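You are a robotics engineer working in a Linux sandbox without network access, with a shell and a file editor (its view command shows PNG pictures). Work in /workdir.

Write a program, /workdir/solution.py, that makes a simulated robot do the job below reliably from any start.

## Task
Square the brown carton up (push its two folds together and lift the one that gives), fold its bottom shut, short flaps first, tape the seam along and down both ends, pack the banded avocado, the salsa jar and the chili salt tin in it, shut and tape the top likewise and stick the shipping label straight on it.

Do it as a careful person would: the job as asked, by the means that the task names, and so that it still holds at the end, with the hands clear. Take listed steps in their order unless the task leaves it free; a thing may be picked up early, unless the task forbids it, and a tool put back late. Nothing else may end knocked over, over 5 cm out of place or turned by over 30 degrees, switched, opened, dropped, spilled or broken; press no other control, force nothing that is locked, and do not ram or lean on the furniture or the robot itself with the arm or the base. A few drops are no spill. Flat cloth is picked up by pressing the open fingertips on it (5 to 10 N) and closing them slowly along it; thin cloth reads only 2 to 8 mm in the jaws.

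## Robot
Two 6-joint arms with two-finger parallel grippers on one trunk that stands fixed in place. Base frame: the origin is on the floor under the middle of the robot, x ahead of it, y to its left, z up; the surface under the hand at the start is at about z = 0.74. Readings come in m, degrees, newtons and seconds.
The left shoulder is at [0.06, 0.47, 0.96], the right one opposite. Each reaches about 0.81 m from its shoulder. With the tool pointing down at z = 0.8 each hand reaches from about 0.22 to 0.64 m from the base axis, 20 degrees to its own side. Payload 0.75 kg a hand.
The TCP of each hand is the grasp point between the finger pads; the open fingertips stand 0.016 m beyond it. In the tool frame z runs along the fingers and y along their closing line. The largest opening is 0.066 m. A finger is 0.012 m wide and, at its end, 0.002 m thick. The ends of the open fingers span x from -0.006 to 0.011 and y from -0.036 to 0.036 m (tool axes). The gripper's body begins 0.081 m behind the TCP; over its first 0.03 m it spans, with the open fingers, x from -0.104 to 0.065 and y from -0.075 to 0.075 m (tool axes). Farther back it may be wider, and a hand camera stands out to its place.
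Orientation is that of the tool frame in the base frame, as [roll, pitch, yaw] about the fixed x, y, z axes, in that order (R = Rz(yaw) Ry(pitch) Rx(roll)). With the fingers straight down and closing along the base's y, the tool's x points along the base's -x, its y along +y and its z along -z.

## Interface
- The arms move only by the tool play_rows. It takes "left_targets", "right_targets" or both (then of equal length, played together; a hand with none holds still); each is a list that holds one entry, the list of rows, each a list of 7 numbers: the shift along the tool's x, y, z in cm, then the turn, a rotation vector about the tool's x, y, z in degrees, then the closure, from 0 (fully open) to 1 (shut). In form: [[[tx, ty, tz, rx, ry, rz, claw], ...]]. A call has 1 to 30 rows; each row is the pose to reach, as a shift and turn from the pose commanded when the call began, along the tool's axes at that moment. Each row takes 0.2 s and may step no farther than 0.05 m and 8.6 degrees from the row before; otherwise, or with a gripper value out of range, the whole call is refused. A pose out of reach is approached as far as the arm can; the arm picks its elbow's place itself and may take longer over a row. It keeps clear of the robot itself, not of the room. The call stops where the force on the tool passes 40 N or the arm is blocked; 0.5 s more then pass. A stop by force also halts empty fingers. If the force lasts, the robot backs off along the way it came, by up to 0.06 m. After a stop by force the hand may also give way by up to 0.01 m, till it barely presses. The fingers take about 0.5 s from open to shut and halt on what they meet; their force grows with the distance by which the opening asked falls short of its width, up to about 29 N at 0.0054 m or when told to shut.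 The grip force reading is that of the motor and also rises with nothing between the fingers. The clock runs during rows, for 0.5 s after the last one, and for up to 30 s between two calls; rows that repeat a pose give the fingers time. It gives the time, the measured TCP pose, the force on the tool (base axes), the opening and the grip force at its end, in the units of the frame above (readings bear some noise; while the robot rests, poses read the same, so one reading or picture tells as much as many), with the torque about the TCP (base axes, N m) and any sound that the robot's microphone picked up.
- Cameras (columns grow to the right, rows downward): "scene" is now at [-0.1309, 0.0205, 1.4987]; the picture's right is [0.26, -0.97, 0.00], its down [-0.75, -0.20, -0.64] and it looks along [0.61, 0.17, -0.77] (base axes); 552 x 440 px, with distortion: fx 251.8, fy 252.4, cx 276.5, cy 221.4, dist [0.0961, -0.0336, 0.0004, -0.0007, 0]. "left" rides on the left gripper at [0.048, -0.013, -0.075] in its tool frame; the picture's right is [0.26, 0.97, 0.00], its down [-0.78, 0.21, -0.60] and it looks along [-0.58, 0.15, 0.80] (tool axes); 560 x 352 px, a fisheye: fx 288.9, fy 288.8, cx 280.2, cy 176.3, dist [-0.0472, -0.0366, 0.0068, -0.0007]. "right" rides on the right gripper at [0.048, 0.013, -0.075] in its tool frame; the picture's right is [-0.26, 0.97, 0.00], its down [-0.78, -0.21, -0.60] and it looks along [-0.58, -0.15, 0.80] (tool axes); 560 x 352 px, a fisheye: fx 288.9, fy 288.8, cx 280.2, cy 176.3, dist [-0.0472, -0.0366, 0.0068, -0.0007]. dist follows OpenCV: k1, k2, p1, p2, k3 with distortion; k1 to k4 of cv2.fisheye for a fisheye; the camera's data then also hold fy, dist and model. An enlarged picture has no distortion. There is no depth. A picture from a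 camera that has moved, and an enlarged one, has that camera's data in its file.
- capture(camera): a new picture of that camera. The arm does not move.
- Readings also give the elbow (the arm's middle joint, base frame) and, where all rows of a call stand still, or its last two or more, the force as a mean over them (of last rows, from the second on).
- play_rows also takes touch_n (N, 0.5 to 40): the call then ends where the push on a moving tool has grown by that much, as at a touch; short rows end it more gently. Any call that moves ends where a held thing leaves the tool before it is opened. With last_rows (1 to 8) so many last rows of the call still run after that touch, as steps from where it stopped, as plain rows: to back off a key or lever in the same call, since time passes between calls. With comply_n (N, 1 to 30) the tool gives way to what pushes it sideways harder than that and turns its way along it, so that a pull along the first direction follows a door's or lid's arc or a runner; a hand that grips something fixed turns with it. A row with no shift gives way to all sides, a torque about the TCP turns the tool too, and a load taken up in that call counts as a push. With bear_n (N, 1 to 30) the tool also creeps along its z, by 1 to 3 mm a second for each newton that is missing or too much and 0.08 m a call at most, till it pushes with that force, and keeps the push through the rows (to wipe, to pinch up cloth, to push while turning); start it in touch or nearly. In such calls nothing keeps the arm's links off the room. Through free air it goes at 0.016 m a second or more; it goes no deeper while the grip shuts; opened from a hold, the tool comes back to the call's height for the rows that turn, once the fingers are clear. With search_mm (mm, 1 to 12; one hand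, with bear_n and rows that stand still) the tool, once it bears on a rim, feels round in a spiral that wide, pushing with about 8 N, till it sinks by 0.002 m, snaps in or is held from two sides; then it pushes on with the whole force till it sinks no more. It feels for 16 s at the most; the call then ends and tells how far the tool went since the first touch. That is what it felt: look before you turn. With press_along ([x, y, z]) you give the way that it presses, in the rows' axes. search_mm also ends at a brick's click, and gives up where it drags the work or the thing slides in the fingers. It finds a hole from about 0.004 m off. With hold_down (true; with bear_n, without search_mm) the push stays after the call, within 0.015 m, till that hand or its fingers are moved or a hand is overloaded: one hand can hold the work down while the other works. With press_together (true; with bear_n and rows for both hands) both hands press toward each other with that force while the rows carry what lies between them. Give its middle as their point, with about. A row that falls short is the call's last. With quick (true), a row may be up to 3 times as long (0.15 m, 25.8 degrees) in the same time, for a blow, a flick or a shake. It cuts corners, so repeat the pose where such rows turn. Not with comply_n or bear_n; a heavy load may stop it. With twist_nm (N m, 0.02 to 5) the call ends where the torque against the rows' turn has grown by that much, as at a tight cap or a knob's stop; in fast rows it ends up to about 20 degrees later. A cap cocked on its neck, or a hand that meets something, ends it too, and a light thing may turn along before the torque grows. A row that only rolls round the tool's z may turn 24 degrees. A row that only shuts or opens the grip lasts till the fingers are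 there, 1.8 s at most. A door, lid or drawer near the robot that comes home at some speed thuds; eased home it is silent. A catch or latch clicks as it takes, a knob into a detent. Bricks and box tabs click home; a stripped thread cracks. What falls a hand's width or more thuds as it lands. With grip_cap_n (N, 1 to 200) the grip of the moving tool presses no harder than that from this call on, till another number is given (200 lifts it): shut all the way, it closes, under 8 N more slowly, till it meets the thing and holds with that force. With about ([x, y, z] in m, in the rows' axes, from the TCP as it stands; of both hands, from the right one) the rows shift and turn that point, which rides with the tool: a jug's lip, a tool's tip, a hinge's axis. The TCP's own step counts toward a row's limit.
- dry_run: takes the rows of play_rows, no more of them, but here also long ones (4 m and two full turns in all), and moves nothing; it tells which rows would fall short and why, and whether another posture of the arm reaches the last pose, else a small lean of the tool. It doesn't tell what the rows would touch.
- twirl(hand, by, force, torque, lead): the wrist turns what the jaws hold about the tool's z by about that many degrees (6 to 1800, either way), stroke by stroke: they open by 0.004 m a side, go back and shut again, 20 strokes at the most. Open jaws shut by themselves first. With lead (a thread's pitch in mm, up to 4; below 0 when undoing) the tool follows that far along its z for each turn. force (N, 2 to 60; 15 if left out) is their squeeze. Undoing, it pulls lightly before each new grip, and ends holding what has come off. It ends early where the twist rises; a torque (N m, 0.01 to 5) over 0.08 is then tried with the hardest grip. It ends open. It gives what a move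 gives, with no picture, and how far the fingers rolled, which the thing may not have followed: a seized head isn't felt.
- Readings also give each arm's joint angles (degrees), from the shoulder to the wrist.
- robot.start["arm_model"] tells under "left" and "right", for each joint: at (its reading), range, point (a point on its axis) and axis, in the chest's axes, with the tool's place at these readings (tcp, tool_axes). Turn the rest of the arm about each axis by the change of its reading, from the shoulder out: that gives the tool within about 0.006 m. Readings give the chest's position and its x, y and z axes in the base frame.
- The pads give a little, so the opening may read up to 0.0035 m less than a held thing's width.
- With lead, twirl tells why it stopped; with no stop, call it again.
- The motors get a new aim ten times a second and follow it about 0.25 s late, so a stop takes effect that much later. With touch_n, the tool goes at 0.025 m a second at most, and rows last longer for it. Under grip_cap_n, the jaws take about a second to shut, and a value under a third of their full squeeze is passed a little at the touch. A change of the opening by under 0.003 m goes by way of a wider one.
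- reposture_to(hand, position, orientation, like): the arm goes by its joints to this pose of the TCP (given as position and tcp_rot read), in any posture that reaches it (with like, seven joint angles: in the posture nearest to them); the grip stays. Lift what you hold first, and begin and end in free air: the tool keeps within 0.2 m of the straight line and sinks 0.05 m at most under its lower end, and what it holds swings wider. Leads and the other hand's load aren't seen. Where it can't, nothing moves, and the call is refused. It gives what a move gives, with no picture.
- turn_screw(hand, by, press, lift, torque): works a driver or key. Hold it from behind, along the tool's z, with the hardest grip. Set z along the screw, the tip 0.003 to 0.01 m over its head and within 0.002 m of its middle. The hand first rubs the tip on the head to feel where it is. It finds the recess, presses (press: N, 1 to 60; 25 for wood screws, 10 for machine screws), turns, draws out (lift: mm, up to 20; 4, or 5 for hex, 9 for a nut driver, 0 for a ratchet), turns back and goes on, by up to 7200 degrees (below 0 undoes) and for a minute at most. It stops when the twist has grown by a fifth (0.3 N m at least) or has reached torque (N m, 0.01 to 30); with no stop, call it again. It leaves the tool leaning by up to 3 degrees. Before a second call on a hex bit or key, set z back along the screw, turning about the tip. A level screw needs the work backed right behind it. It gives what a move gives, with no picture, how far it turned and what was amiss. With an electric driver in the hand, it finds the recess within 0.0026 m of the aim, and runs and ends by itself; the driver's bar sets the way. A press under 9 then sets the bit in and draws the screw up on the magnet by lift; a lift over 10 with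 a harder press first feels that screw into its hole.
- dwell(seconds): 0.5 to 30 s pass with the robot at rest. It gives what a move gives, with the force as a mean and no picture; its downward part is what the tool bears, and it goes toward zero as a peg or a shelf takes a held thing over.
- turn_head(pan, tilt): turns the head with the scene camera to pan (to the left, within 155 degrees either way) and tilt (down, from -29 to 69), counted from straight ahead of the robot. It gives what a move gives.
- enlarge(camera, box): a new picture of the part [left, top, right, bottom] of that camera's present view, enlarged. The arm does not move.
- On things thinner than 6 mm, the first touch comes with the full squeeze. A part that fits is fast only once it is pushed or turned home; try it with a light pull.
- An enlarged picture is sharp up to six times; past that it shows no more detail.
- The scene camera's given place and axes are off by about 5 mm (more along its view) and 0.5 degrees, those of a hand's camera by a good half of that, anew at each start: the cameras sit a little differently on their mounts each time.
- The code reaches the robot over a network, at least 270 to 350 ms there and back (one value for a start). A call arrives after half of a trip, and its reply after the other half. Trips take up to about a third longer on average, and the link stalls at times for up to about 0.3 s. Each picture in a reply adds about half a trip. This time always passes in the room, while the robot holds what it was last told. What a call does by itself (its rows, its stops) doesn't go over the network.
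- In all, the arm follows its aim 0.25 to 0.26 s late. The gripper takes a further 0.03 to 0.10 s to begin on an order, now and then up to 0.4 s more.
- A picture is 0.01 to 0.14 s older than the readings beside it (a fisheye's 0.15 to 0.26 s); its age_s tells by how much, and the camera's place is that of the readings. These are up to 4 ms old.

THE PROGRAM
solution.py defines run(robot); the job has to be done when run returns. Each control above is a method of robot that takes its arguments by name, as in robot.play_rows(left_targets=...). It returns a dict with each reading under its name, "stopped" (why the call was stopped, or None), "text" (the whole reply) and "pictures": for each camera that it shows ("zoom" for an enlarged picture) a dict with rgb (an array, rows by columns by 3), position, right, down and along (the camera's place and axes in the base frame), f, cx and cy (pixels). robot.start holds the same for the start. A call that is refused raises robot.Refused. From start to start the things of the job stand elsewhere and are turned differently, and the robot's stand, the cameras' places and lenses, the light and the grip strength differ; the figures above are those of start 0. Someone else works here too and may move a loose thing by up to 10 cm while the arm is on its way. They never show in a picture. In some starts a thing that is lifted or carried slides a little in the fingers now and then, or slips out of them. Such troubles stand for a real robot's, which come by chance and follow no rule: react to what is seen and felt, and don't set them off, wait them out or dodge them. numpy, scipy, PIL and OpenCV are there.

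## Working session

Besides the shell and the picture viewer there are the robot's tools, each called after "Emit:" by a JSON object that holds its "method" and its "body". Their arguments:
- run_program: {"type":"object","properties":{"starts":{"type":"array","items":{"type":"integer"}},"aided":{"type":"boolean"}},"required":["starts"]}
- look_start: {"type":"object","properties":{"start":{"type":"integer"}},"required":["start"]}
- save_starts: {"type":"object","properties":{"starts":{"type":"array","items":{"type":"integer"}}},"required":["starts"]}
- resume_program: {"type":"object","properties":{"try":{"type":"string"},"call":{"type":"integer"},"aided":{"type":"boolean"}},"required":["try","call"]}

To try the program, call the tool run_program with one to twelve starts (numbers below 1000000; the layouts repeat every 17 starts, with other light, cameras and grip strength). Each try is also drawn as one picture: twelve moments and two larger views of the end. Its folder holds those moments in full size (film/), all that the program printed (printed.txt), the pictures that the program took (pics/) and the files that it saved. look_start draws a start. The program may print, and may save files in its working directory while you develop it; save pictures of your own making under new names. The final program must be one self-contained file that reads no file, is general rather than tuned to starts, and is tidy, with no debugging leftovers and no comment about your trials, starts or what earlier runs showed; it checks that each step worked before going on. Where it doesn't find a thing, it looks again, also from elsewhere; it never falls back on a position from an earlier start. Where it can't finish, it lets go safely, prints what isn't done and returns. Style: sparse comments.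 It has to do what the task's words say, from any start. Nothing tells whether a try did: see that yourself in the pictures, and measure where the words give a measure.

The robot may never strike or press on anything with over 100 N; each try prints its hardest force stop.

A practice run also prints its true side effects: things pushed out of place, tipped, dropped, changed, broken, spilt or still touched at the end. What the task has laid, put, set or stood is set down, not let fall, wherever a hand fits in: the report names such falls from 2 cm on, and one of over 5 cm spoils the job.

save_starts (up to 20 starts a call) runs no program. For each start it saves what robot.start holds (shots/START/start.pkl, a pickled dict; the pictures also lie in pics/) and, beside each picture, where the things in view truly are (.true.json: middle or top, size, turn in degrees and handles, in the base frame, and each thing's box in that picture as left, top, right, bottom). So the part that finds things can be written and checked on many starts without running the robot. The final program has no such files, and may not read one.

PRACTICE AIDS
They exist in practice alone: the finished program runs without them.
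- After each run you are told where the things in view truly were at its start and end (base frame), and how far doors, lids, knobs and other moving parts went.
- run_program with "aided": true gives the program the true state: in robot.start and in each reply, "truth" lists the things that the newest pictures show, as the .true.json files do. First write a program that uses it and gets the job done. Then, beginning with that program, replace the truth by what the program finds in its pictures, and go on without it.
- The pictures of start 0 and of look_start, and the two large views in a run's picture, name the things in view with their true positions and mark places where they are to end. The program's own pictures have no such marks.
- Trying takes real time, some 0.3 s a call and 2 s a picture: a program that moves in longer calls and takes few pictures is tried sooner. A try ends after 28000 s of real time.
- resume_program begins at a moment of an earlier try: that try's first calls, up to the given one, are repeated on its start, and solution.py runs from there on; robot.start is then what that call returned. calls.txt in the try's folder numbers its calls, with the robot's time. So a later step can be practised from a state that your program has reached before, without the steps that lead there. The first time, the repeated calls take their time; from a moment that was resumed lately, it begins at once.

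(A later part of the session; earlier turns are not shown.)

```bash
cd /workdir && wc -l src/*.py && cat mk.sh && cat dev/t.py && cat src/dev.py
```

```text
   510 src/10_core.py
    59 src/20_camera.py
   101 src/30_calib.py
   119 src/40_sight.py
   140 src/45_carton.py
   135 src/50_scene.py
   237 src/55_square.py
   148 src/60_flaps.py
   226 src/65_tape.py
   121 src/70_flip.py
   164 src/75_goods.py
    91 src/80_label.py
    42 src/90_job.py
    78 src/dev.py
  2171 total
#!/bin/bash
cd /workdir; cat src/[0-9]*.py src/dev.py dev/aid.py > tmp/sol.py; cat tmp/sol.py ${1:-dev/t.py} > solution.py; python3 -m py_compile solution.py && python3 -m pyflakes solution.py 2>/dev/null | grep -v redefinition | head
def run(robot): job(robot)

# ================= development only
import pickle, os, copy, time, traceback
np.set_printoptions(precision=4,suppress=True,linewidth=170)
LOG=open('log.txt','w') if os.environ.get('OFFLINE') is None else None
def fm(v,n=0,k=1): return '('+','.join('%.*f'%(n,x*k) for x in v)+')'
def mm(v): return fm(v,0,1000)
def log(*a): print(*a,file=LOG,flush=True)
DRY=False; TRUTH={}; MEM={}; NCALL=[0]; SC=[None]; PICS=True
_call=Rig.call
def call(self,name,**args):
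    r=_call(self,name,**args); NCALL[0]+=1
    if 'truth' in r:
        [TRUTH.pop(k) for k in list(TRUTH) if 'carton' in k]; TRUTH.update({t['name']:t for t in r['truth']})
    t=[l[:150] for l in r['text'].split('\n') if l.strip() and not l.startswith(('left_','right_','time','chest','head','right joints','left joints')) and 'truth' not in l and not l.startswith('stops so far')]
    if t and name not in('enlarge','capture'): log('   #%d'%NCALL[0],*t[:3])
    if 'left_position' in r: pickle.dump((name,args,{k:v for k,v in r.items() if k not in('pictures',)},{h:(a.q,a.aim,a.drag,a.trim,a.push,a.offset,a.goal) for h,a in self.arms.items()},NCALL[0]),open('hist.pkl','ab'))
    return r
Rig.call=call
def smark(name,sc,**extra):
    rig,eye=sc.rig,sc.eye
    st={k:v for k,v in rig.__dict__.items() if k not in('robot','tallest')}; st['reply']={k:v for k,v in rig.reply.items() if k!='pictures'}; st['arms']={h:dict(a.__dict__) for h,a in rig.arms.items()}
    pickle.dump((st,eye.correction,eye.whole,[],NCALL[0],dict(TRUTH)),open('mark_%s.pkl'%name,'wb'))
    extra.update(work=sc.work,gun_home=sc.gun_home,gun=None)
    pickle.dump((sc.wood,{n:(t.place,t.yaw,t.height) for n,t in sc.things.items()},sc.carton and sc.carton.__dict__,extra),open('scene_%s.pkl'%name,'wb'))
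    log('MARK',name,'call',NCALL[0],'t %.0f'%rig.reply['time_s'],time.strftime('%H:%M:%S'))
def sresume(robot,run,name):
    st,corr,whole,more,n,T=pickle.load(open('/workdir/runs/%s/mark_%s.pkl'%(run,name),'rb'))
    rig=Rig.__new__(Rig); A={h:Arm(h) for h in HANDS}
    for h in HANDS: A[h].__dict__.update(st['arms'][h])
    rig.robot=robot; rig.sounds=[]; rig.tallest=TABLE_TOP; rig.side=-.68; rig.__dict__.update(st); rig.arms=A; eye=Eye.__new__(Eye); eye.rig=rig; eye.correction=corr; eye.whole=whole; NCALL[0]=n; TRUTH.update(T)
    f='/workdir/runs/%s/scene_%s.pkl'%(run,name)
    if not os.path.exists(f): sc=Scene(rig,eye); sc.survey(); return sc
    sc=Scene.__new__(Scene); sc.rig,sc.eye,sc.things,sc.carton=rig,eye,known_things(),None
    sc.wood,T,C,extra=pickle.load(open(f,'rb')); MEM.update(extra); sc.work,sc.gun_home,sc.gun=extra.get('work'),extra.get('gun_home'),None
    sc.gun_higher=0; sc.gun_home=sc.gun_home or T['tape gun'][:2]
    for a in A.values(): a.put_back=None
    for n,t in sc.things.items(): t.place,t.yaw,t.height=T[n]
    if C: sc.carton=Carton(0,0,0); sc.carton.__dict__.update(C); sc.expect(sc.carton)
    SC[0]=sc
    return sc
def tr(n): return TRUTH.get(n)
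def angles():
    s=''
    for n,t in TRUTH.items():
        if n=='brown carton': s='C%s y%.0f t%.0f'%(mm(t['centre']),t['yaw'],t['tilt'])+s
        elif n.endswith('wall'):
            if 'w=' not in s: s+=' w=%.0f'%(180-t['now'] if 'back' in n else t['now'])
        elif n.endswith('flap') and abs(t['now'])>1.5: s+=' %s%s=%.0f'%(n.split()[2][0].replace('b','k'),n.split()[3][0],t['now'])
    return s
def brief(rig,tag='',hands=HANDS):
    log(tag,*[h[0]+mm(rig.tip(h))+'e'+mm(rig.pose(h)[0]-rig.goal(h)[0])+'F'+fm(rig.force(h)) for h in hands],angles())
def away(rig):
    rig.call('turn_head',pan=-100,tilt=-25); rig.call('capture',camera='scene')
def shot(eye,name,p,r=0.15):
    if DRY: return
    v=eye.look(np.array(p,float),r); cv2.imwrite('s_%s.png'%name,(255*(v.rgb[...,::-1]/255)**.75).astype(np.uint8)); return v
def handshot(rig,h,name):
    p=rig.call('capture',camera=h)['pictures'][h]; cv2.imwrite('s_%s.png'%name,p['rgb'][...,::-1]); return p
def guntrue(R0):
    t=tr('red tape gun'); c=vec(*t['centre']); h=vec(*t['handles'][0])-c
    def f(v):
        R=turn(v)@R0
        return np.r_[(R@vec(-0.093,-0.0175,0)-h)*1000,np.degrees(np.arccos(min(1,R[2,2])))-t['tilt'],v*.05]
    return c,turn(least_squares(f,np.zeros(3)).x)@R0
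def gunlog(rig,gun,tag,k=None):
    p,R=rig.pose('right'); RG=R@gun.axes; x=(); f=(lambda P:mm(P)) if k is None else (lambda P:mm((P-k.centre-Z*CARD)@np.c_[k.u,k.n,Z]))
    if tr('red tape gun') and not DRY:
        c,Rt=guntrue(RG); x=('true',f(c+Rt@ROLLER),'dR',fm(rotvec(RG.T@Rt)),'grip',mm(Rt.T@(p-c)))
    log(tag,'goal',f(rig.goal('right')[0]+rig.goal('right')[1]@gun.roller),'est',f(p+R@gun.roller),*x,'F',fm(rig.force('right')),'g%.1f'%(rig.gap('right')*1000),angles())
TN={'tray':'goods tray','avocado':'banded avocado','jar':'salsa jar','tin':'chili salt tin','label':'shipping label','tape gun':'red tape gun','flat carton':'brown carton'}
def klog(k):
    l,r=tr('brown carton left wall'),tr('brown carton right wall'); e=''
    if l and r and not DRY:
        l,r=vec(*l['centre']),vec(*r['centre']); e='err%s y%+.1f'%(mm((k.centre-(rz(k.yaw)@turn(X*90*k.lying))[:,2]*.051-(l+r)/2)[:2]),wrap(k.yaw-heading(r-l),180))
    log('  carton',mm(k.centre),'y%.1f s%.1f'%(k.yaw,k.skew),fm(list(k.flaps.values())),'%.2f'%k.score,e,'|',angles().partition(' t')[2][2:])
def glog(tag,n,k=None):
    t=tr(TN[n]); log('  ',tag,n,'none' if not t else (mm(vec(*t['centre']) if k is None else (vec(*t['centre'])-k.centre*vec(1,1,0))@rz(k.yaw)),'y%.0f t%.0f'%(t['yaw'],t['tilt'])))
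```

```bash
cd /workdir && cat src/10_core.py src/55_square.py
```

```text
import copy
from collections import namedtuple
from itertools import accumulate

import cv2
import numpy as np
from scipy.optimize import least_squares
from scipy.spatial.transform import Rotation

X, Y, Z = np.eye(3)
HANDS = ('left', 'right')
TABLE, CEILING = 0.74, 0.84
TIP = np.array([0.0038, 0, 0.0163])
JAWS = 0.066


class Failed(Exception):
    pass


class Slipped(Failed):
    def __init__(self, hand, place):
        super().__init__(f'what the {hand} hand carried slipped out')
        self.hand, self.place = hand, place


# ---------------------------------------------------------------- geometry

def vec(*v):
    return np.array(v, float)


def norm(v):
    return float(np.linalg.norm(v))


def unit(v):
    return np.asarray(v, float) / norm(v)


def turn(rotvec):
    return Rotation.from_rotvec(rotvec, degrees=True).as_matrix()


def rotvec(R):
    return Rotation.from_matrix(R).as_rotvec(degrees=True)


def rz(angle):
    return turn(Z * angle)


def cos(angle):
    return np.cos(np.radians(angle))


def sin(angle):
    return np.sin(np.radians(angle))


def heading(v):
    return float(np.degrees(np.arctan2(v[1], v[0])))


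def wrap(angle, period=360):
    return (angle + period / 2) % period - period / 2


def soft(error, scale):
    """Residuals that count less and less beyond scale."""
    return error / (1 + (error / scale) ** 2) ** 0.25


def tool(azimuth, tilt, roll=0):
    """Fingers lean by tilt from straight down toward azimuth; at roll 0 they close level."""
    return rz(azimuth) @ turn(-Y * tilt) @ np.diag([-1., 1, -1]) @ rz(roll)


def at_tip(point, R, gap=None, push=None):
    return np.asarray(point, float) - R @ TIP, R, gap, push


# ---------------------------------------------------------------- arms

SHOULDER = {'left': vec(0.06, 0.47, 0.96), 'right': vec(0.06, -0.47, 0.96)}
SENSE = {'left': vec(-1, 1, 1, -1, 1, -1), 'right': np.ones(6)}
LOW, HIGH = vec(-175, -104, 2, -175, -105, -175), vec(175, 70, 178, 175, 126, 175)
STIFFNESS, FRICTION = vec(75, 260, 260, 55, 110, 20), vec(0.05, 0.7, 0.5, 0.2, 0.2, 0.15)
UPPER_ARM, FOREARM, HAND = vec(0.05955, 0, 0.3), 0.3, 0.1996
FLANGE = turn(Y * 90)
ASIDE, PARKED = vec(0, -30, 115), vec(0, -30, 115, 0, 85, 0)


def forward(hand, q):
    """TCP, tool axes and Jacobian at the joint angles q."""
    q = q * SENSE[hand]
    waist = rz(q[0])
    fore = waist @ turn(Y * (q[1] + q[2] - 90))
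    rolled = fore @ turn(X * q[3])
    bent = rolled @ turn(Y * q[4])
    base = SHOULDER[hand]
    elbow = base + waist @ turn(Y * q[1]) @ UPPER_ARM
    wrist = elbow + fore[:, 0] * FOREARM
    p = wrist + bent[:, 0] * HAND
    axes = np.array([Z, waist[:, 1], waist[:, 1], fore[:, 0], rolled[:, 1], bent[:, 0]])
    arms = p - np.array([base, base, elbow, wrist, wrist, wrist])
    return p, bent @ turn(X * q[5]) @ FLANGE, np.c_[np.cross(axes, arms), axes].T * SENSE[hand]


def inverse(hand, p, R, near=None):
    """Joint angles for a pose (the wrist posture nearest to near), or None beyond reach."""
    d = p - R[:, 2] * HAND - SHOULDER[hand]
    upper, span = norm(UPPER_ARM), norm(d)
    if not 0.05 < span < upper + FOREARM:
        return None
    crank = np.degrees(np.arctan2(UPPER_ARM[0], UPPER_ARM[2]))
    inner = np.degrees(np.arccos((upper ** 2 + FOREARM ** 2 - span ** 2) / (2 * upper * FOREARM)))
    lift = np.degrees(np.arctan2(np.hypot(d[0], d[1]), d[2])
                      - np.arccos((upper ** 2 + span ** 2 - FOREARM ** 2) / (2 * upper * span)))
    arm = [heading(d), lift - crank, 180 - inner + crank]
    M = (rz(arm[0]) @ turn(Y * (arm[1] + arm[2] - 90))).T @ R @ FLANGE.T
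    a, b, c = np.degrees([np.arctan2(M[1, 0], -M[2, 0]), np.arccos(np.clip(M[0, 0], -1, 1)),
                          np.arctan2(M[0, 1], M[0, 2])])
    q = vec(*arm, a, b, c) * SENSE[hand]
    return q if near is None else min(q, flipped(q), key=lambda q: np.abs(q - near).sum())


def flipped(q):
    return vec(*q[:3], wrap(q[3] + 180), -q[4], wrap(q[5] + 180))


def in_range(q, margin=0):
    return q is not None and (q > LOW + margin).all() and (q < HIGH - margin).all()


def between(a, b, t):
    return a[0] + t * (b[0] - a[0]), a[1] @ turn(t * rotvec(a[1].T @ b[1]))


def joint_way(hand, a, b):
    """Poses on the straight way between the joint angles a and b."""
    fine = [forward(hand, a + t * (b - a))[:2] for t in np.linspace(0, 1, 21)]
    rows = max(max(norm(q - p) / 0.034, norm(rotvec(R.T @ S)) / 6.5) for (p, R), (q, S) in zip(fine, fine[1:]))
    return [forward(hand, a + t * (b - a))[:2] for t in np.linspace(0, 1, int(20 * rows) + 2)[1:]]


def posture(hand, way, now=None):
    """The first joint angles with which the arm follows way best, and its least margin (degrees) on it."""
    poses = way[:1]
    for a, b in zip(way, way[1:]):
        n = int(max(norm(b[0] - a[0]) / 0.04, norm(rotvec(a[1].T @ b[1])) / 10)) + 1
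        poses += [between(a, b, k / n) for k in range(1, n + 1)]
    plain = [inverse(hand, *pose[:2]) for pose in poses]
    if any(q is None for q in plain):
        return None, -180
    options = []
    for first in (plain[0], flipped(plain[0])):
        qs = [first]
        for q in plain[1:]:
            qs.append(min(q, flipped(q), key=lambda q: np.abs(q - qs[-1]).sum()))
        qs = np.array(qs)
        jump = np.abs(np.diff(qs, axis=0)).max(initial=0)
        options.append((first, min((qs - LOW).min(), (HIGH - qs).min(), qs[:, 2].min() - 12, 60 - jump)))
    return max(options, key=lambda o: o[1] if now is None else min(o[1], 15) - np.abs(o[0] - now).max() / 100)


def lattice(*spans):
    """Points (m) that fill a box given by its three spans in mm."""
    ticks = [np.linspace(a, b, int(np.ceil(abs(b - a) / 16)) + 1) for a, b in spans]
    return np.stack(np.meshgrid(*ticks), -1).reshape(-1, 3) / 1000


HAND_BODY = np.vstack([lattice((-18, 18), (-76, 76), (-70, -100)), lattice((45, 65), (-23, 23), (-65, -85)),
                       lattice((-80, -55), (-21, 21), (-86, -86)), lattice((-110, -80), (-21, 21), (-92, -138)),
                       lattice((-35, 35), (-35, 35), (-110, -190))])
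FINGER = np.vstack([lattice(xs, ys, (z, z)) for xs, ys, z in (
    ((-1.5, 9.1), (0.7, 0.7), 16.3), ((-6.5, 11.4), (2, 7.5), 2), ((-11.6, 13.6), (3, 14), -12),
    ((-19, 20), (4, 18), -30), ((-26, 26), (5, 22), -48))])


def hand_points(p, R, gap=None):
    finger = FINGER + Y * (JAWS if gap is None else gap) / 2
    return p + np.vstack([HAND_BODY, finger, finger * vec(1, -1, 1)]) @ R.T


def stretch(hand, p, R):
    return norm(p - R[:, 2] * HAND - SHOULDER[hand])


def within_reach(hand, p, R, most=0.585):
    while stretch(hand, p, R) > most:
        p = p + unit((SHOULDER[hand] - p + R[:, 2] * HAND) * vec(1, 1, 0)) * 0.005
    return p, R


def box_distance(excess):
    return np.linalg.norm(np.maximum(excess, 0), axis=-1) + np.minimum(excess.max(-1), 0)


class Block:
    """A box whose upright edges may be rounded."""

    def __init__(self, centre, axes, size, rounding=0):
        self.centre, self.axes, self.half, self.rounding = centre, axes, np.asarray(size) / 2, rounding
        self.top = centre[2] + np.abs(axes[2]) @ self.half

    def distance(self, points):
        d = np.abs((points - self.centre) @ self.axes) - self.half
        return box_distance(np.stack([box_distance(d[..., :2] + self.rounding) - self.rounding, d[..., 2]], -1))


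TABLE_TOP = Block(vec(0.5, 0, TABLE - 0.1), np.eye(3), (1, 2, 0.2))
TRUNK = Block(vec(-0.15, 0, 1), np.eye(3), (0.4, 0.4, 2))


def sag_torque(hand, q):
    """Joint torques of that part of the arm's weight which its motors leave uncompensated."""
    p, R, J = forward(hand, q)
    waist, wrist = rz(q[0] * SENSE[hand][0]), p - R[:, 2] * HAND
    elbow = SHOULDER[hand] + waist @ turn(Y * q[1]) @ UPPER_ARM
    pivots = np.array([SHOULDER[hand]] * 2 + [elbow] + [wrist] * 3)
    masses = ((0.46, 0.6 * elbow + 0.4 * SHOULDER[hand], 2), (0.42, 0.62 * wrist + 0.38 * elbow, 3),
              (0.48, wrist + R[:, 2] * 0.11, 6))
    return sum(9.81 * m * (np.cross(c - pivots, Z) * J[3:].T).sum(1) * (np.arange(6) < n) for m, c, n in masses)


class Arm:
    """Where an arm is wanted (goal, jaws, push) and what its soft joints have to be told for that."""

    def __init__(self, hand):
        self.hand, self.offset, self.drag, self.trim = hand, np.zeros(6), np.zeros(6), np.zeros(6)
        self.push, self.goal, self.command, self.jaws, self.q, self.aim = np.zeros(3), None, None, None, None, None
        self.unload()

    def unload(self):
        self.load, self.lever, self.held, self.put_back = (0, np.zeros(3)), TIP, np.zeros((0, 3)), None

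    def told(self, q, push):
        p, R, J = forward(self.hand, q)
        weight = Z * 9.81 * self.load[0]
        wrench = np.r_[push + weight, np.cross(R @ self.lever, push) + np.cross(R @ self.load[1], weight)]
        aim = q + np.degrees((J.T @ wrench + sag_torque(self.hand, q)) / STIFFNESS) + self.trim
        if self.aim is not None:
            self.drag = np.clip(self.drag + 12 * (aim - self.aim), -FRICTION, FRICTION)
        self.q, self.aim = q, aim
        return np.clip(aim + self.drag - self.offset, LOW + 1, HIGH - 1)


class Rig:
    """The two arms in true coordinates."""

    def __init__(self, robot):
        self.robot, self.reply, self.sounds = robot, robot.start, []
        self.tallest, self.side = TABLE_TOP, -0.68
        self.arms = {h: Arm(h) for h in HANDS}
        self.adopt(*HANDS)
        for h, arm in self.arms.items():
            arm.jaws = self.gap(h)

    def call(self, name, **args):
        reply = getattr(self.robot, name)(**args)
        if 'left_position' in reply:
            self.reply = reply
        self.sounds += (reply.get('heard') or '').split(', ')
        return reply

    def reading(self, hand):
        R = Rotation.from_euler('xyz', self.reply[hand + '_tcp_rot'], degrees=True).as_matrix()
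        return np.array(self.reply[hand + '_position']), R

    def joints(self, hand):
        coarse = np.delete(np.array(self.reply[hand + '_joint angles'], float), 2)
        p, R, J = forward(hand, coarse)
        seen_p, seen_R = self.reading(hand)
        error = np.r_[seen_p - p, np.radians(rotvec(seen_R @ R.T)) * 0.05]
        J = J * vec(1, 1, 1, 0.05, 0.05, 0.05)[:, None]
        return coarse + np.degrees(np.linalg.solve(J.T @ J + 1e-2 * np.eye(6), J.T @ error))

    def pose(self, hand):
        return forward(hand, self.joints(hand) + self.arms[hand].offset)[:2]

    def tip(self, hand):
        p, R = self.pose(hand)
        return p + R @ TIP

    def goal(self, hand):
        return self.arms[hand].goal

    def force(self, hand):
        return np.array(self.reply[hand + '_contact_force'])

    def gap(self, hand):
        return self.reply[hand + '_finger_gap']

    def holds(self, hand, width, tolerance=0.009):
        return abs(self.gap(hand) - width) < tolerance

    def adopt(self, *hands):
        """After a stop the robot holds the measured poses as its commands."""
        for hand, arm in ((h, self.arms[h]) for h in hands):
            arm.command, arm.goal, arm.push = self.reading(hand), self.pose(hand), np.zeros(3)
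            arm.q, arm.aim, arm.drag = self.joints(hand) + arm.offset, None, np.zeros(6)

    def halt(self, hand):
        """Makes the measured pose the command, where the robot has not done so itself."""
        self.adopt(hand)
        self.call('reposture_to', hand=hand, position=self.reply[hand + '_position'],
                  orientation=self.reply[hand + '_tcp_rot'], like=self.reply[hand + '_joint angles'])

    def reposture(self, hand, p, R, like=None):
        arm, q = self.arms[hand], inverse(hand, p, R, like)
        if not in_range(q):
            raise Failed(f'the {hand} hand cannot reach {np.round(p, 2)}')
        before, arm.trim, arm.push = (arm.command, arm.goal, arm.q), np.zeros(6), np.zeros(3)
        q = arm.told(q, arm.push)
        arm.command, arm.goal = forward(hand, q)[:2], (np.array(p, float), R)
        angles = Rotation.from_matrix(arm.command[1]).as_euler('xyz', degrees=True)
        try:
            trouble = self.call('reposture_to', hand=hand, position=arm.command[0].tolist(), orientation=angles.tolist(),
                                like=np.insert(q, 2, 0).tolist())['stopped']
        except self.robot.Refused as refusal:
            arm.command, arm.goal, arm.q = before
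            raise Failed(f'the {hand} arm found no way ({refusal})')
        if trouble:
            self.adopt(*HANDS)
        self.check_loads()
        if trouble:
            raise Failed(f'the {hand} arm was stopped on its way')

    def check_loads(self):
        for hand, arm in self.arms.items():
            if arm.load[0] and (self.gap(hand) < 0.01 or 'left the tool' in (self.reply['stopped'] or '')):
                p, R = self.pose(hand)
                place = p + R @ arm.load[1]
                arm.unload()
                raise Slipped(hand, place)

    def body(self, hand, way):
        """Points of the hand and of what it holds, in all the poses of way."""
        return np.vstack([np.vstack([hand_points(*pose[:3]), pose[0] + self.arms[hand].held @ pose[1].T]) for pose in way])

    def raised(self, hand, p, R):
        """The pose lifted over everything on the table; far from the carton less, if that is hard on the wrist."""
        points = self.body(hand, [(p, R)])
        high, low = (within_reach(hand, p + Z * max(0, top - points[:, 2].min()), R, 0.596)
                     for top in (max(CEILING + 0.015, self.tallest.top + 0.027), CEILING + 0.015))
        points[:, 2] = self.tallest.centre[2]
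        return low if self.tallest.distance(points).min() > 0.05 and posture(hand, [high, (p, R)])[1] < 0 else high

    def room(self, hand, way):
        """Margins of the hand to the things on the table, the wall, the carton and the trunk, and of the wrist to the waist's axis."""
        points = self.body(hand, way)
        wrist = min(norm((p - R[:, 2] * HAND - SHOULDER[hand])[:2]) for p, R in way)
        return vec(points[:, 2].min() - CEILING, points[:, 1].min() - self.side,
                   self.tallest.distance(points).min() - 0.02, TRUNK.distance(points).min(), 3 * (wrist - 0.06))

    def route(self, hand, q):
        """Stops on the way to the joint angles q that leave the hand room; the wrist flips aside."""
        now, best = self.arms[hand].q, (-1, None)
        least = np.minimum(0, self.room(hand, [forward(hand, end)[:2] for end in (now, q)]) - 0.002)
        leaves, arrivals = ([[]] + [[end + by] for by in (vec(40, 0, 0, 0, 0, 0), vec(0, -25, 0, 0, 0, 0))] for end in (now, q))
        asides = [[]] * int(now[4] * q[4] > 0) \
            + [[np.r_[ASIDE + X * waist, wrist] for wrist in (now[3:], q[3:])] for waist in (0, 20, 40)]
        for stops in sorted((leave + aside + arrive + [q] for aside in asides for leave in leaves for arrive in arrivals),
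                            key=len):
            room = min(self.room(hand, [pose for a, b in zip([now] + stops, stops) for pose in joint_way(hand, a, b)]) - least)
< truncated lines 367-441 >
...            args[h + '_targets'] = [[[*(R0.T @ (p - p0) * 100).tolist(), *rotvec(R0.T @ R).tolist(),
                                          float(np.clip(1 - jaws / JAWS, 0, 1))]
                                         for p, R, jaws in told[h][first:first + 30]]]
            reply = self.call('play_rows', **args, **options)
            if reply['stopped'] or 'now the measured' in reply['text']:
                self.adopt(*(HANDS if reply['stopped'] else told))
                return False
            if 'out of reach' in reply['text']:
                for h in told:
                    self.halt(h)
                return False
        return True

    def move(self, step=0.025, swing=6, rows=1, **args):
        """Straight moves through waypoints (TCP, axes, gap, push) per hand; None keeps the first three."""
        ways = {h: args.pop(h) for h in HANDS if h in args}
        ways = {h: w if isinstance(w, list) else [w] for h, w in ways.items()}
        now = {h: (*self.goal(h), self.arms[h].jaws, self.arms[h].push) for h in ways}
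        path = {h: [] for h in ways}
        for k in range(max(map(len, ways.values()))):
            then, n = {}, rows
            for h, way in ways.items():
                given = (*(way[k] if k < len(way) else ()), None, None, None, None)
                then[h] = [old if new is None else new for old, new in zip((*now[h][:3], np.zeros(3)), given)]
                n = max(n, np.ceil(norm(then[h][0] - now[h][0]) / step), np.ceil(norm(then[h][3] - now[h][3]) / 5),
                        np.ceil(norm(rotvec(now[h][1].T @ then[h][1])) / swing))
            for h in ways:
                (p0, R0, g0, f0), (p1, R1, g1, f1) = now[h], then[h]
                for t in np.arange(1, n + 1) / n:
                    path[h].append((p0 + t * (p1 - p0), R0 @ turn(t * rotvec(R0.T @ R1)),
                                    g0 + t * (g1 - g0), f0 + t * (f1 - f0)))
            now = then
        return self.play(path, **args)

    def shift(self, hand, by, push=None, **options):
        return self.move(**{hand: (self.goal(hand)[0] + by, None, None, push)}, **options)

    def settle(self, *hands, tolerance=0.0015):
        """Trims the commands until hands that are in free air stand at their goals."""
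        for _ in range(3):
            off = [h for h in hands if norm(self.goal(h)[0] - self.pose(h)[0]) > tolerance]
            for h in off:
                arm = self.arms[h]
                arm.trim += 0.8 * (arm.q - self.joints(h) - arm.offset)
            if not off or not self.move(**{h: () for h in off}):
                break

    def lag(self, hand):
        return self.goal(hand)[0] - self.pose(hand)[0]

    def feel(self, hand, way, force, most, step=0.004):
        """Steps along way until the hand gets no farther, then rests there with that force."""
        push, forces = self.arms[hand].push, []
        for k in range(int(most / step)):
            before = self.pose(hand)[0]
            free = self.shift(hand, way * step, push, step=0.004)
            forces.append(-self.force(hand) @ way)
            if not free or k and ((self.pose(hand)[0] - before) @ way < step / 4 or forces[-1] > max(forces[0], 4) + 13):
                self.shift(hand, -way * (self.lag(hand) @ way), push + way * force)
                return True
        return False

    def pinch(self, hand):
        self.move(**{hand: (None, None, 0)}, rows=5)
        self.move(**{hand: ()}, rows=2)
        return self.gap(hand)

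    def release(self, hand, gap=JAWS):
        self.arms[hand].unload()
        self.move(**{hand: (None, None, gap)}, rows=4)


# ---------------------------------------------------------------- the flat carton

FOLD, FLAT_WIDTH, FLAT_TOP = 0.17, 0.12, TABLE + 0.011
FLAT_RIM = np.array([p for p in lattice((-170, 170), (-120, 120), (0, 0)) if abs(p[0]) > 0.169 or abs(p[1]) > 0.119])
ANCHOR_GAP, SLIDE, SQUARING_YAW = 0.014, 0.04, -80


def slid(angle):
    return np.interp(angle, (50, 80), (0, SLIDE))


def anchor_pose(fold, yaw, angle=0, push=None):
    """The left fingertips at the left fold; as the wall rises to angle they climb it and lean back."""
    u = rz(yaw)[:, 0]
    tip = fold + u * slid(angle) + (u * cos(angle + 6) + Z * sin(angle + 6)) * np.interp(angle, (34, 52), (0, 0.033))
    return at_tip(tip, tool(yaw, np.interp(angle, (52, 80), (21, 33))), 0, push)


def lifter_pose(fold, yaw, angle=0, push=None):
    """The right fingertips at the right fold, which swings up round the right wall's foot."""
    tip = fold + rz(yaw)[:, 0] * (slid(angle) + WIDTH * (cos(angle) - 1)) + Z * WIDTH * sin(angle)
    return at_tip(tip, tool(yaw + 180, 35, 90), 0.011, push)


def squaring_ways(place, yaw, offset):
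    left, right = (vec(*place[:2], TABLE + 0.003) + rz(yaw) @ vec(s * (FOLD + ANCHOR_GAP), offset, 0) for s in (-1, 1))
    return {'left': [anchor_pose(left + Z * 0.05, yaw)] + [anchor_pose(left, yaw, a) for a in (0, 50, 65, 90)],
            'right': [lifter_pose(right + Z * 0.05, yaw)] + [lifter_pose(right, yaw, a) for a in (0, 30, 60, 90, 125)]}


def lying_centre(place, yaw):
    return vec(*place[:2], TABLE + HALF_WIDTH) + rz(yaw)[:, 0] * (SLIDE + LENGTH / 2 - FOLD)


def hand_room(hand, way, blocks):
    """The least margin (mm or degrees) of a hand and its arm on way."""
    return min(ease(hand, way), 1000 * clearance(np.vstack([hand_points(*pose[:3]) for pose in way]), blocks))


def squaring_margins(blocks, work, place, yaw, offset):
    """Margins (mm or degrees) of carton, hands and arms for squaring the carton up at a place."""
    leaning = lattice((0, 140), (-120, 120), (0, 0)) @ turn(-Y * 128).T + X * (SLIDE - FOLD - CARD) - Z * 0.01
    yield 1000 * clearance(place + np.vstack([FLAT_RIM, leaning]) @ rz(yaw).T, blocks) - 5
    ways = squaring_ways(place, yaw, offset)
    yield hand_room('left', ways['left'], blocks)
    yield hand_room('right', ways['right'][:3], blocks)
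    yield ease('right', ways['right'])
    yield ease('right', stand_way(lying_centre(place, yaw), yaw, work, HALF_DEPTH + FLAP))


def best_place(flat, margins, ample, choices=(None,)):
    """The nearest place whose margins are all ample, or else the best one, as (room, place, choice)."""
    grid, best = [vec(x, y, flat.height) for x in np.arange(0.35, 0.52, 0.01) for y in np.arange(-0.36, 0, 0.01)], (-20, None, 0)
    for place in [flat.place] + sorted(grid, key=lambda place: norm(place - flat.place)):
        for choice in choices:
            for room in accumulate(margins(place, choice), min):
                if room <= best[0]:
                    break
            else:
                best = room, place, choice
        if best[0] > ample:
            break
    return best


def plan_squaring(scene, ample):
    flat, blocks = scene.things['flat carton'], scene.obstacles('flat carton')
    return best_place(flat, lambda place, offset: squaring_margins(blocks, scene.work, place, flat.yaw, offset),
                      ample, (0, -0.03, 0.03))


def dragging_way(hand, tips, blocks):
    """The most upright hand that can take its fingertips along tips."""
    azimuth = heading(tips[0] - SHOULDER[hand])
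    ways = [[at_tip(tip, tool(azimuth, tilt), 0) for tip in tips] for tilt in (10, 20, 30, 40, 48)]
    return max(ways, key=lambda way: min(12, hand_room(hand, way, blocks)))


def turning_ways(start, end, yaw, by, blocks):
    """Both hands' ways while they stand across the flat's middle, turn it by an angle and move it from start to end."""
    across = rz(-by / 2) @ Y
    across = across / max(np.abs(across @ rz(yaw))[:2] / (FOLD - 0.035, FLAT_WIDTH - 0.02))
    return {hand: dragging_way(hand, [vec(*(start + t * (end - start))[:2], FLAT_TOP) + rz(t * by) @ across * side
                                      for t in np.linspace(0, 1, 4)], blocks) for hand, side in zip(HANDS, (1, -1))}


def drag(rig, ways, push=-Z * 6):
    """Presses the fingertips on the flat and draws it along ways, making up for what the soft arms fall behind."""
    for hand, way in ways.items():
        rig.enter(hand, [(way[0][0] + Z * 0.014, *way[0][1:])] + way)
    if all(rig.feel(hand, -Z, norm(push), 0.04) for hand in ways):
        level = vec(1, 1, 0)
        rig.move(**{h: [(rig.goal(h)[0] + pose[0] - way[0][0], None, None, push) for pose in way[1:]]
                    for h, way in ways.items()}, step=0.008)
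        for _ in range(3):
            rest = {h: (way[-1][0] - rig.pose(h)[0]) * level for h, way in ways.items()}
            if max(map(norm, rest.values())) > 0.002:
                rig.move(**{h: (rig.goal(h)[0] + rest[h], None, None, push) for h in ways}, step=0.008)
        rig.move(**{h: (rig.goal(h)[0] - rig.lag(h) * level, None, None, push) for h in ways})
    rig.move(**{h: (rig.goal(h)[0] + Z * 0.03,) for h in ways}, step=0.008)
    rig.park(*ways)


def shift_flat(scene, to):
    flat = scene.things['flat carton']
    tips = [vec(*place[:2], FLAT_TOP) for place in (flat.place, to)]
    drag(scene.rig, {'right': dragging_way('right', tips, scene.obstacles('flat carton'))})
    flat.place = to


def turn_flat(scene):
    """Turns the flat with both hands, stroke by stroke, at a place where its corners stay clear."""
    blocks = scene.obstacles('flat carton')
    for _ in range(9):
        flat = scene.find('flat carton')
        rest = wrap(SQUARING_YAW - flat.yaw)
        if abs(rest) < 6:
            return
        by = rest / np.ceil(abs(rest) / 50)
        swept = np.vstack([FLAT_RIM @ rz(flat.yaw + angle).T for angle in np.linspace(0, rest, 19)])

        def margins(place, _):
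            yield 1000 * clearance(place + swept, blocks) - 5
            for hand, way in turning_ways(place, place, flat.yaw, by, blocks).items():
                yield hand_room(hand, way, blocks)

        room, hub, _ = best_place(flat, margins, 10)
        if room < 0:
            raise Failed('there is no room to turn the flat carton')
        ways = turning_ways(flat.place, hub, flat.yaw, by, blocks)
        if norm(hub - flat.place) < 0.025 and min(hand_room(hand, way, blocks) for hand, way in ways.items()) > room / 2:
            drag(scene.rig, ways)
        else:
            shift_flat(scene, hub)
    raise Failed('the flat carton could not be turned')


def place_flat(scene):
    """Makes room for squaring the carton up, and tells where along its folds the hands are to work."""
    ample = 9
    for _ in range(9):
        flat = scene.find('flat carton')
        room, place, offset = plan_squaring(scene, ample)
        cramped = room < min(ample, 7)
        if (cramped or work_room(scene, scene.work) < 0.018) and gun_aside(scene):
            move_gun(scene, *gun_aside(scene))
        elif cramped and abs(wrap(SQUARING_YAW - flat.yaw)) > 7:
            turn_flat(scene)
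        elif place is None:
            break
        elif norm(place - flat.place) < 0.004:
            return offset
        else:
            shift_flat(scene, place)
            ample = max(3, min(ample, room) - 3)
    raise Failed('there is no room to square the carton up')


def lift_fold(rig, folds, yaw, angles, force, step):
    """The right hand pushes its fold toward the left one and lifts it; the left hand takes the push."""
    u, left, right = rz(yaw)[:, 0], [], []
    for angle in angles:
        wall, push = u * cos(angle) + Z * sin(angle), force * np.interp(angle, (15, 45, 90), (1, 0.8, 0.5))
        on = np.interp(angle, (24, 38), (0, 1))
        left.append(anchor_pose(folds[0], yaw, angle, u * 0.9 * push * on - Z * (20 - 18 * on)))
        right.append(lifter_pose(folds[1], yaw, angle,
                                 -unit(u * LENGTH + wall * WIDTH) * push - wall * np.interp(angle, (6, 15), (0, 2))))
    return rig.move(left=left, right=right, step=step)


def overbend(rig, fold, yaw):
    """The right hand alone holds the carton down and leans it past square, so that it stays open."""
    u = rz(yaw)[:, 0]
    rig.move(right=lifter_pose(fold, yaw, 92, -Z * 14 - u * 5), rows=3)
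    rig.move(left=[(rig.goal('left')[0] - u * back + Z * up,) for back, up in ((0.012, 0.005), (0.05, 0.12))])
    rig.park('left')
    rig.move(right=[lifter_pose(fold, yaw, a, turn(np.cross(u, Z) * a) @ (Z * 5 - u * np.interp(a, (90, 130), (14, 6))))
                    for a in (100, 110, 120, 128)], step=0.008)
    rig.call('dwell', seconds=20)
    rig.move(right=[lifter_pose(fold + Z * 0.002, yaw, a) for a in range(120, 79, -10)], step=0.008)
    rig.shift('right', u * 0.03 + Z * 0.05)


def close_in(rig, u):
    """The right fingertips shove the flat against the left ones; they skim the table, on which they would dig in."""
    level = rig.tip('right')[2] + 0.0015
    for _ in range(6):
        before = rig.tip('right')
        rest = (before - rig.tip('left')) @ u - 2 * FOLD - 0.006
        if rest < 0.002 or not rig.shift('right', -u * min(rest, 0.009) + Z * (level - before[2]), step=0.004):
            break
        if rest < 0.009 and (before - rig.tip('right')) @ u < rest / 4:
            break
    rig.shift('right', -u * (rig.lag('right') @ u), -u * 4)
    rig.feel('right', -Z, 2, 0.015, step=0.003)


def open_flat(scene, offset, force):
    """Tells whether the fold gave."""
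    rig, flat = scene.rig, scene.things['flat carton']
    ways, u = squaring_ways(flat.place, flat.yaw, offset), rz(flat.yaw)[:, 0]
    for hand in HANDS:
        rig.enter(hand, ways[hand])
    if scene.moved('flat carton', 0.012):
        return False
    rig.move(**{hand: (ways[hand][1][0] + Z * 0.01,) for hand in HANDS}, step=0.01)
    rig.settle(*HANDS)
    for hand in HANDS:
        rig.feel(hand, -Z, 2, 0.03)
    rig.shift('left', 0, -Z * 20)
    close_in(rig, u)
    rig.shift('left', 0, -Z * 20)
    rig.shift('right', 0, -u * force - Z * 2)
    folds = rig.tip('left'), rig.goal('right')[0] + rig.goal('right')[1] @ TIP - u * (rig.lag('right') @ u)
    if not (lift_fold(rig, folds, flat.yaw, (0, 2, 4, 8), force, 0.003)
            and lift_fold(rig, folds, flat.yaw, (18, 26, 34), force, 0.008) and -0.009 < rig.lag('right') @ u < 0.016):
        rig.move(right=[(rig.pose('right')[0],), (ways['right'][1][0] + Z * 0.015,)], step=0.008)
        return False
    lift_fold(rig, folds, flat.yaw, (40, 46, 52, 60, 68, 76, 84, 90), force, 0.008)
    scene.expect(Carton(lying_centre(folds[0] + u * (FOLD + 0.005) - rz(flat.yaw)[:, 1] * offset, flat.yaw)
                        - rz(flat.yaw)[:, 1] * HALF_DEPTH, flat.yaw, WALL + FLAP, lying=True)).skew = -7
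    overbend(rig, folds[1], flat.yaw)
    return True


def square_up(scene):
    scene.work = work_place(scene)
    for force in (16, 18, 16, 20, 14):
        opened = open_flat(scene, place_flat(scene), force)
        scene.rig.park(*HANDS)
        if opened and scene.sees_carton(reach=0.02, skew=5):
            scene.things['flat carton'].place = None
            return
        scene.carton, scene.rig.tallest = None, TABLE_TOP
    raise Failed('the fold did not give')
```

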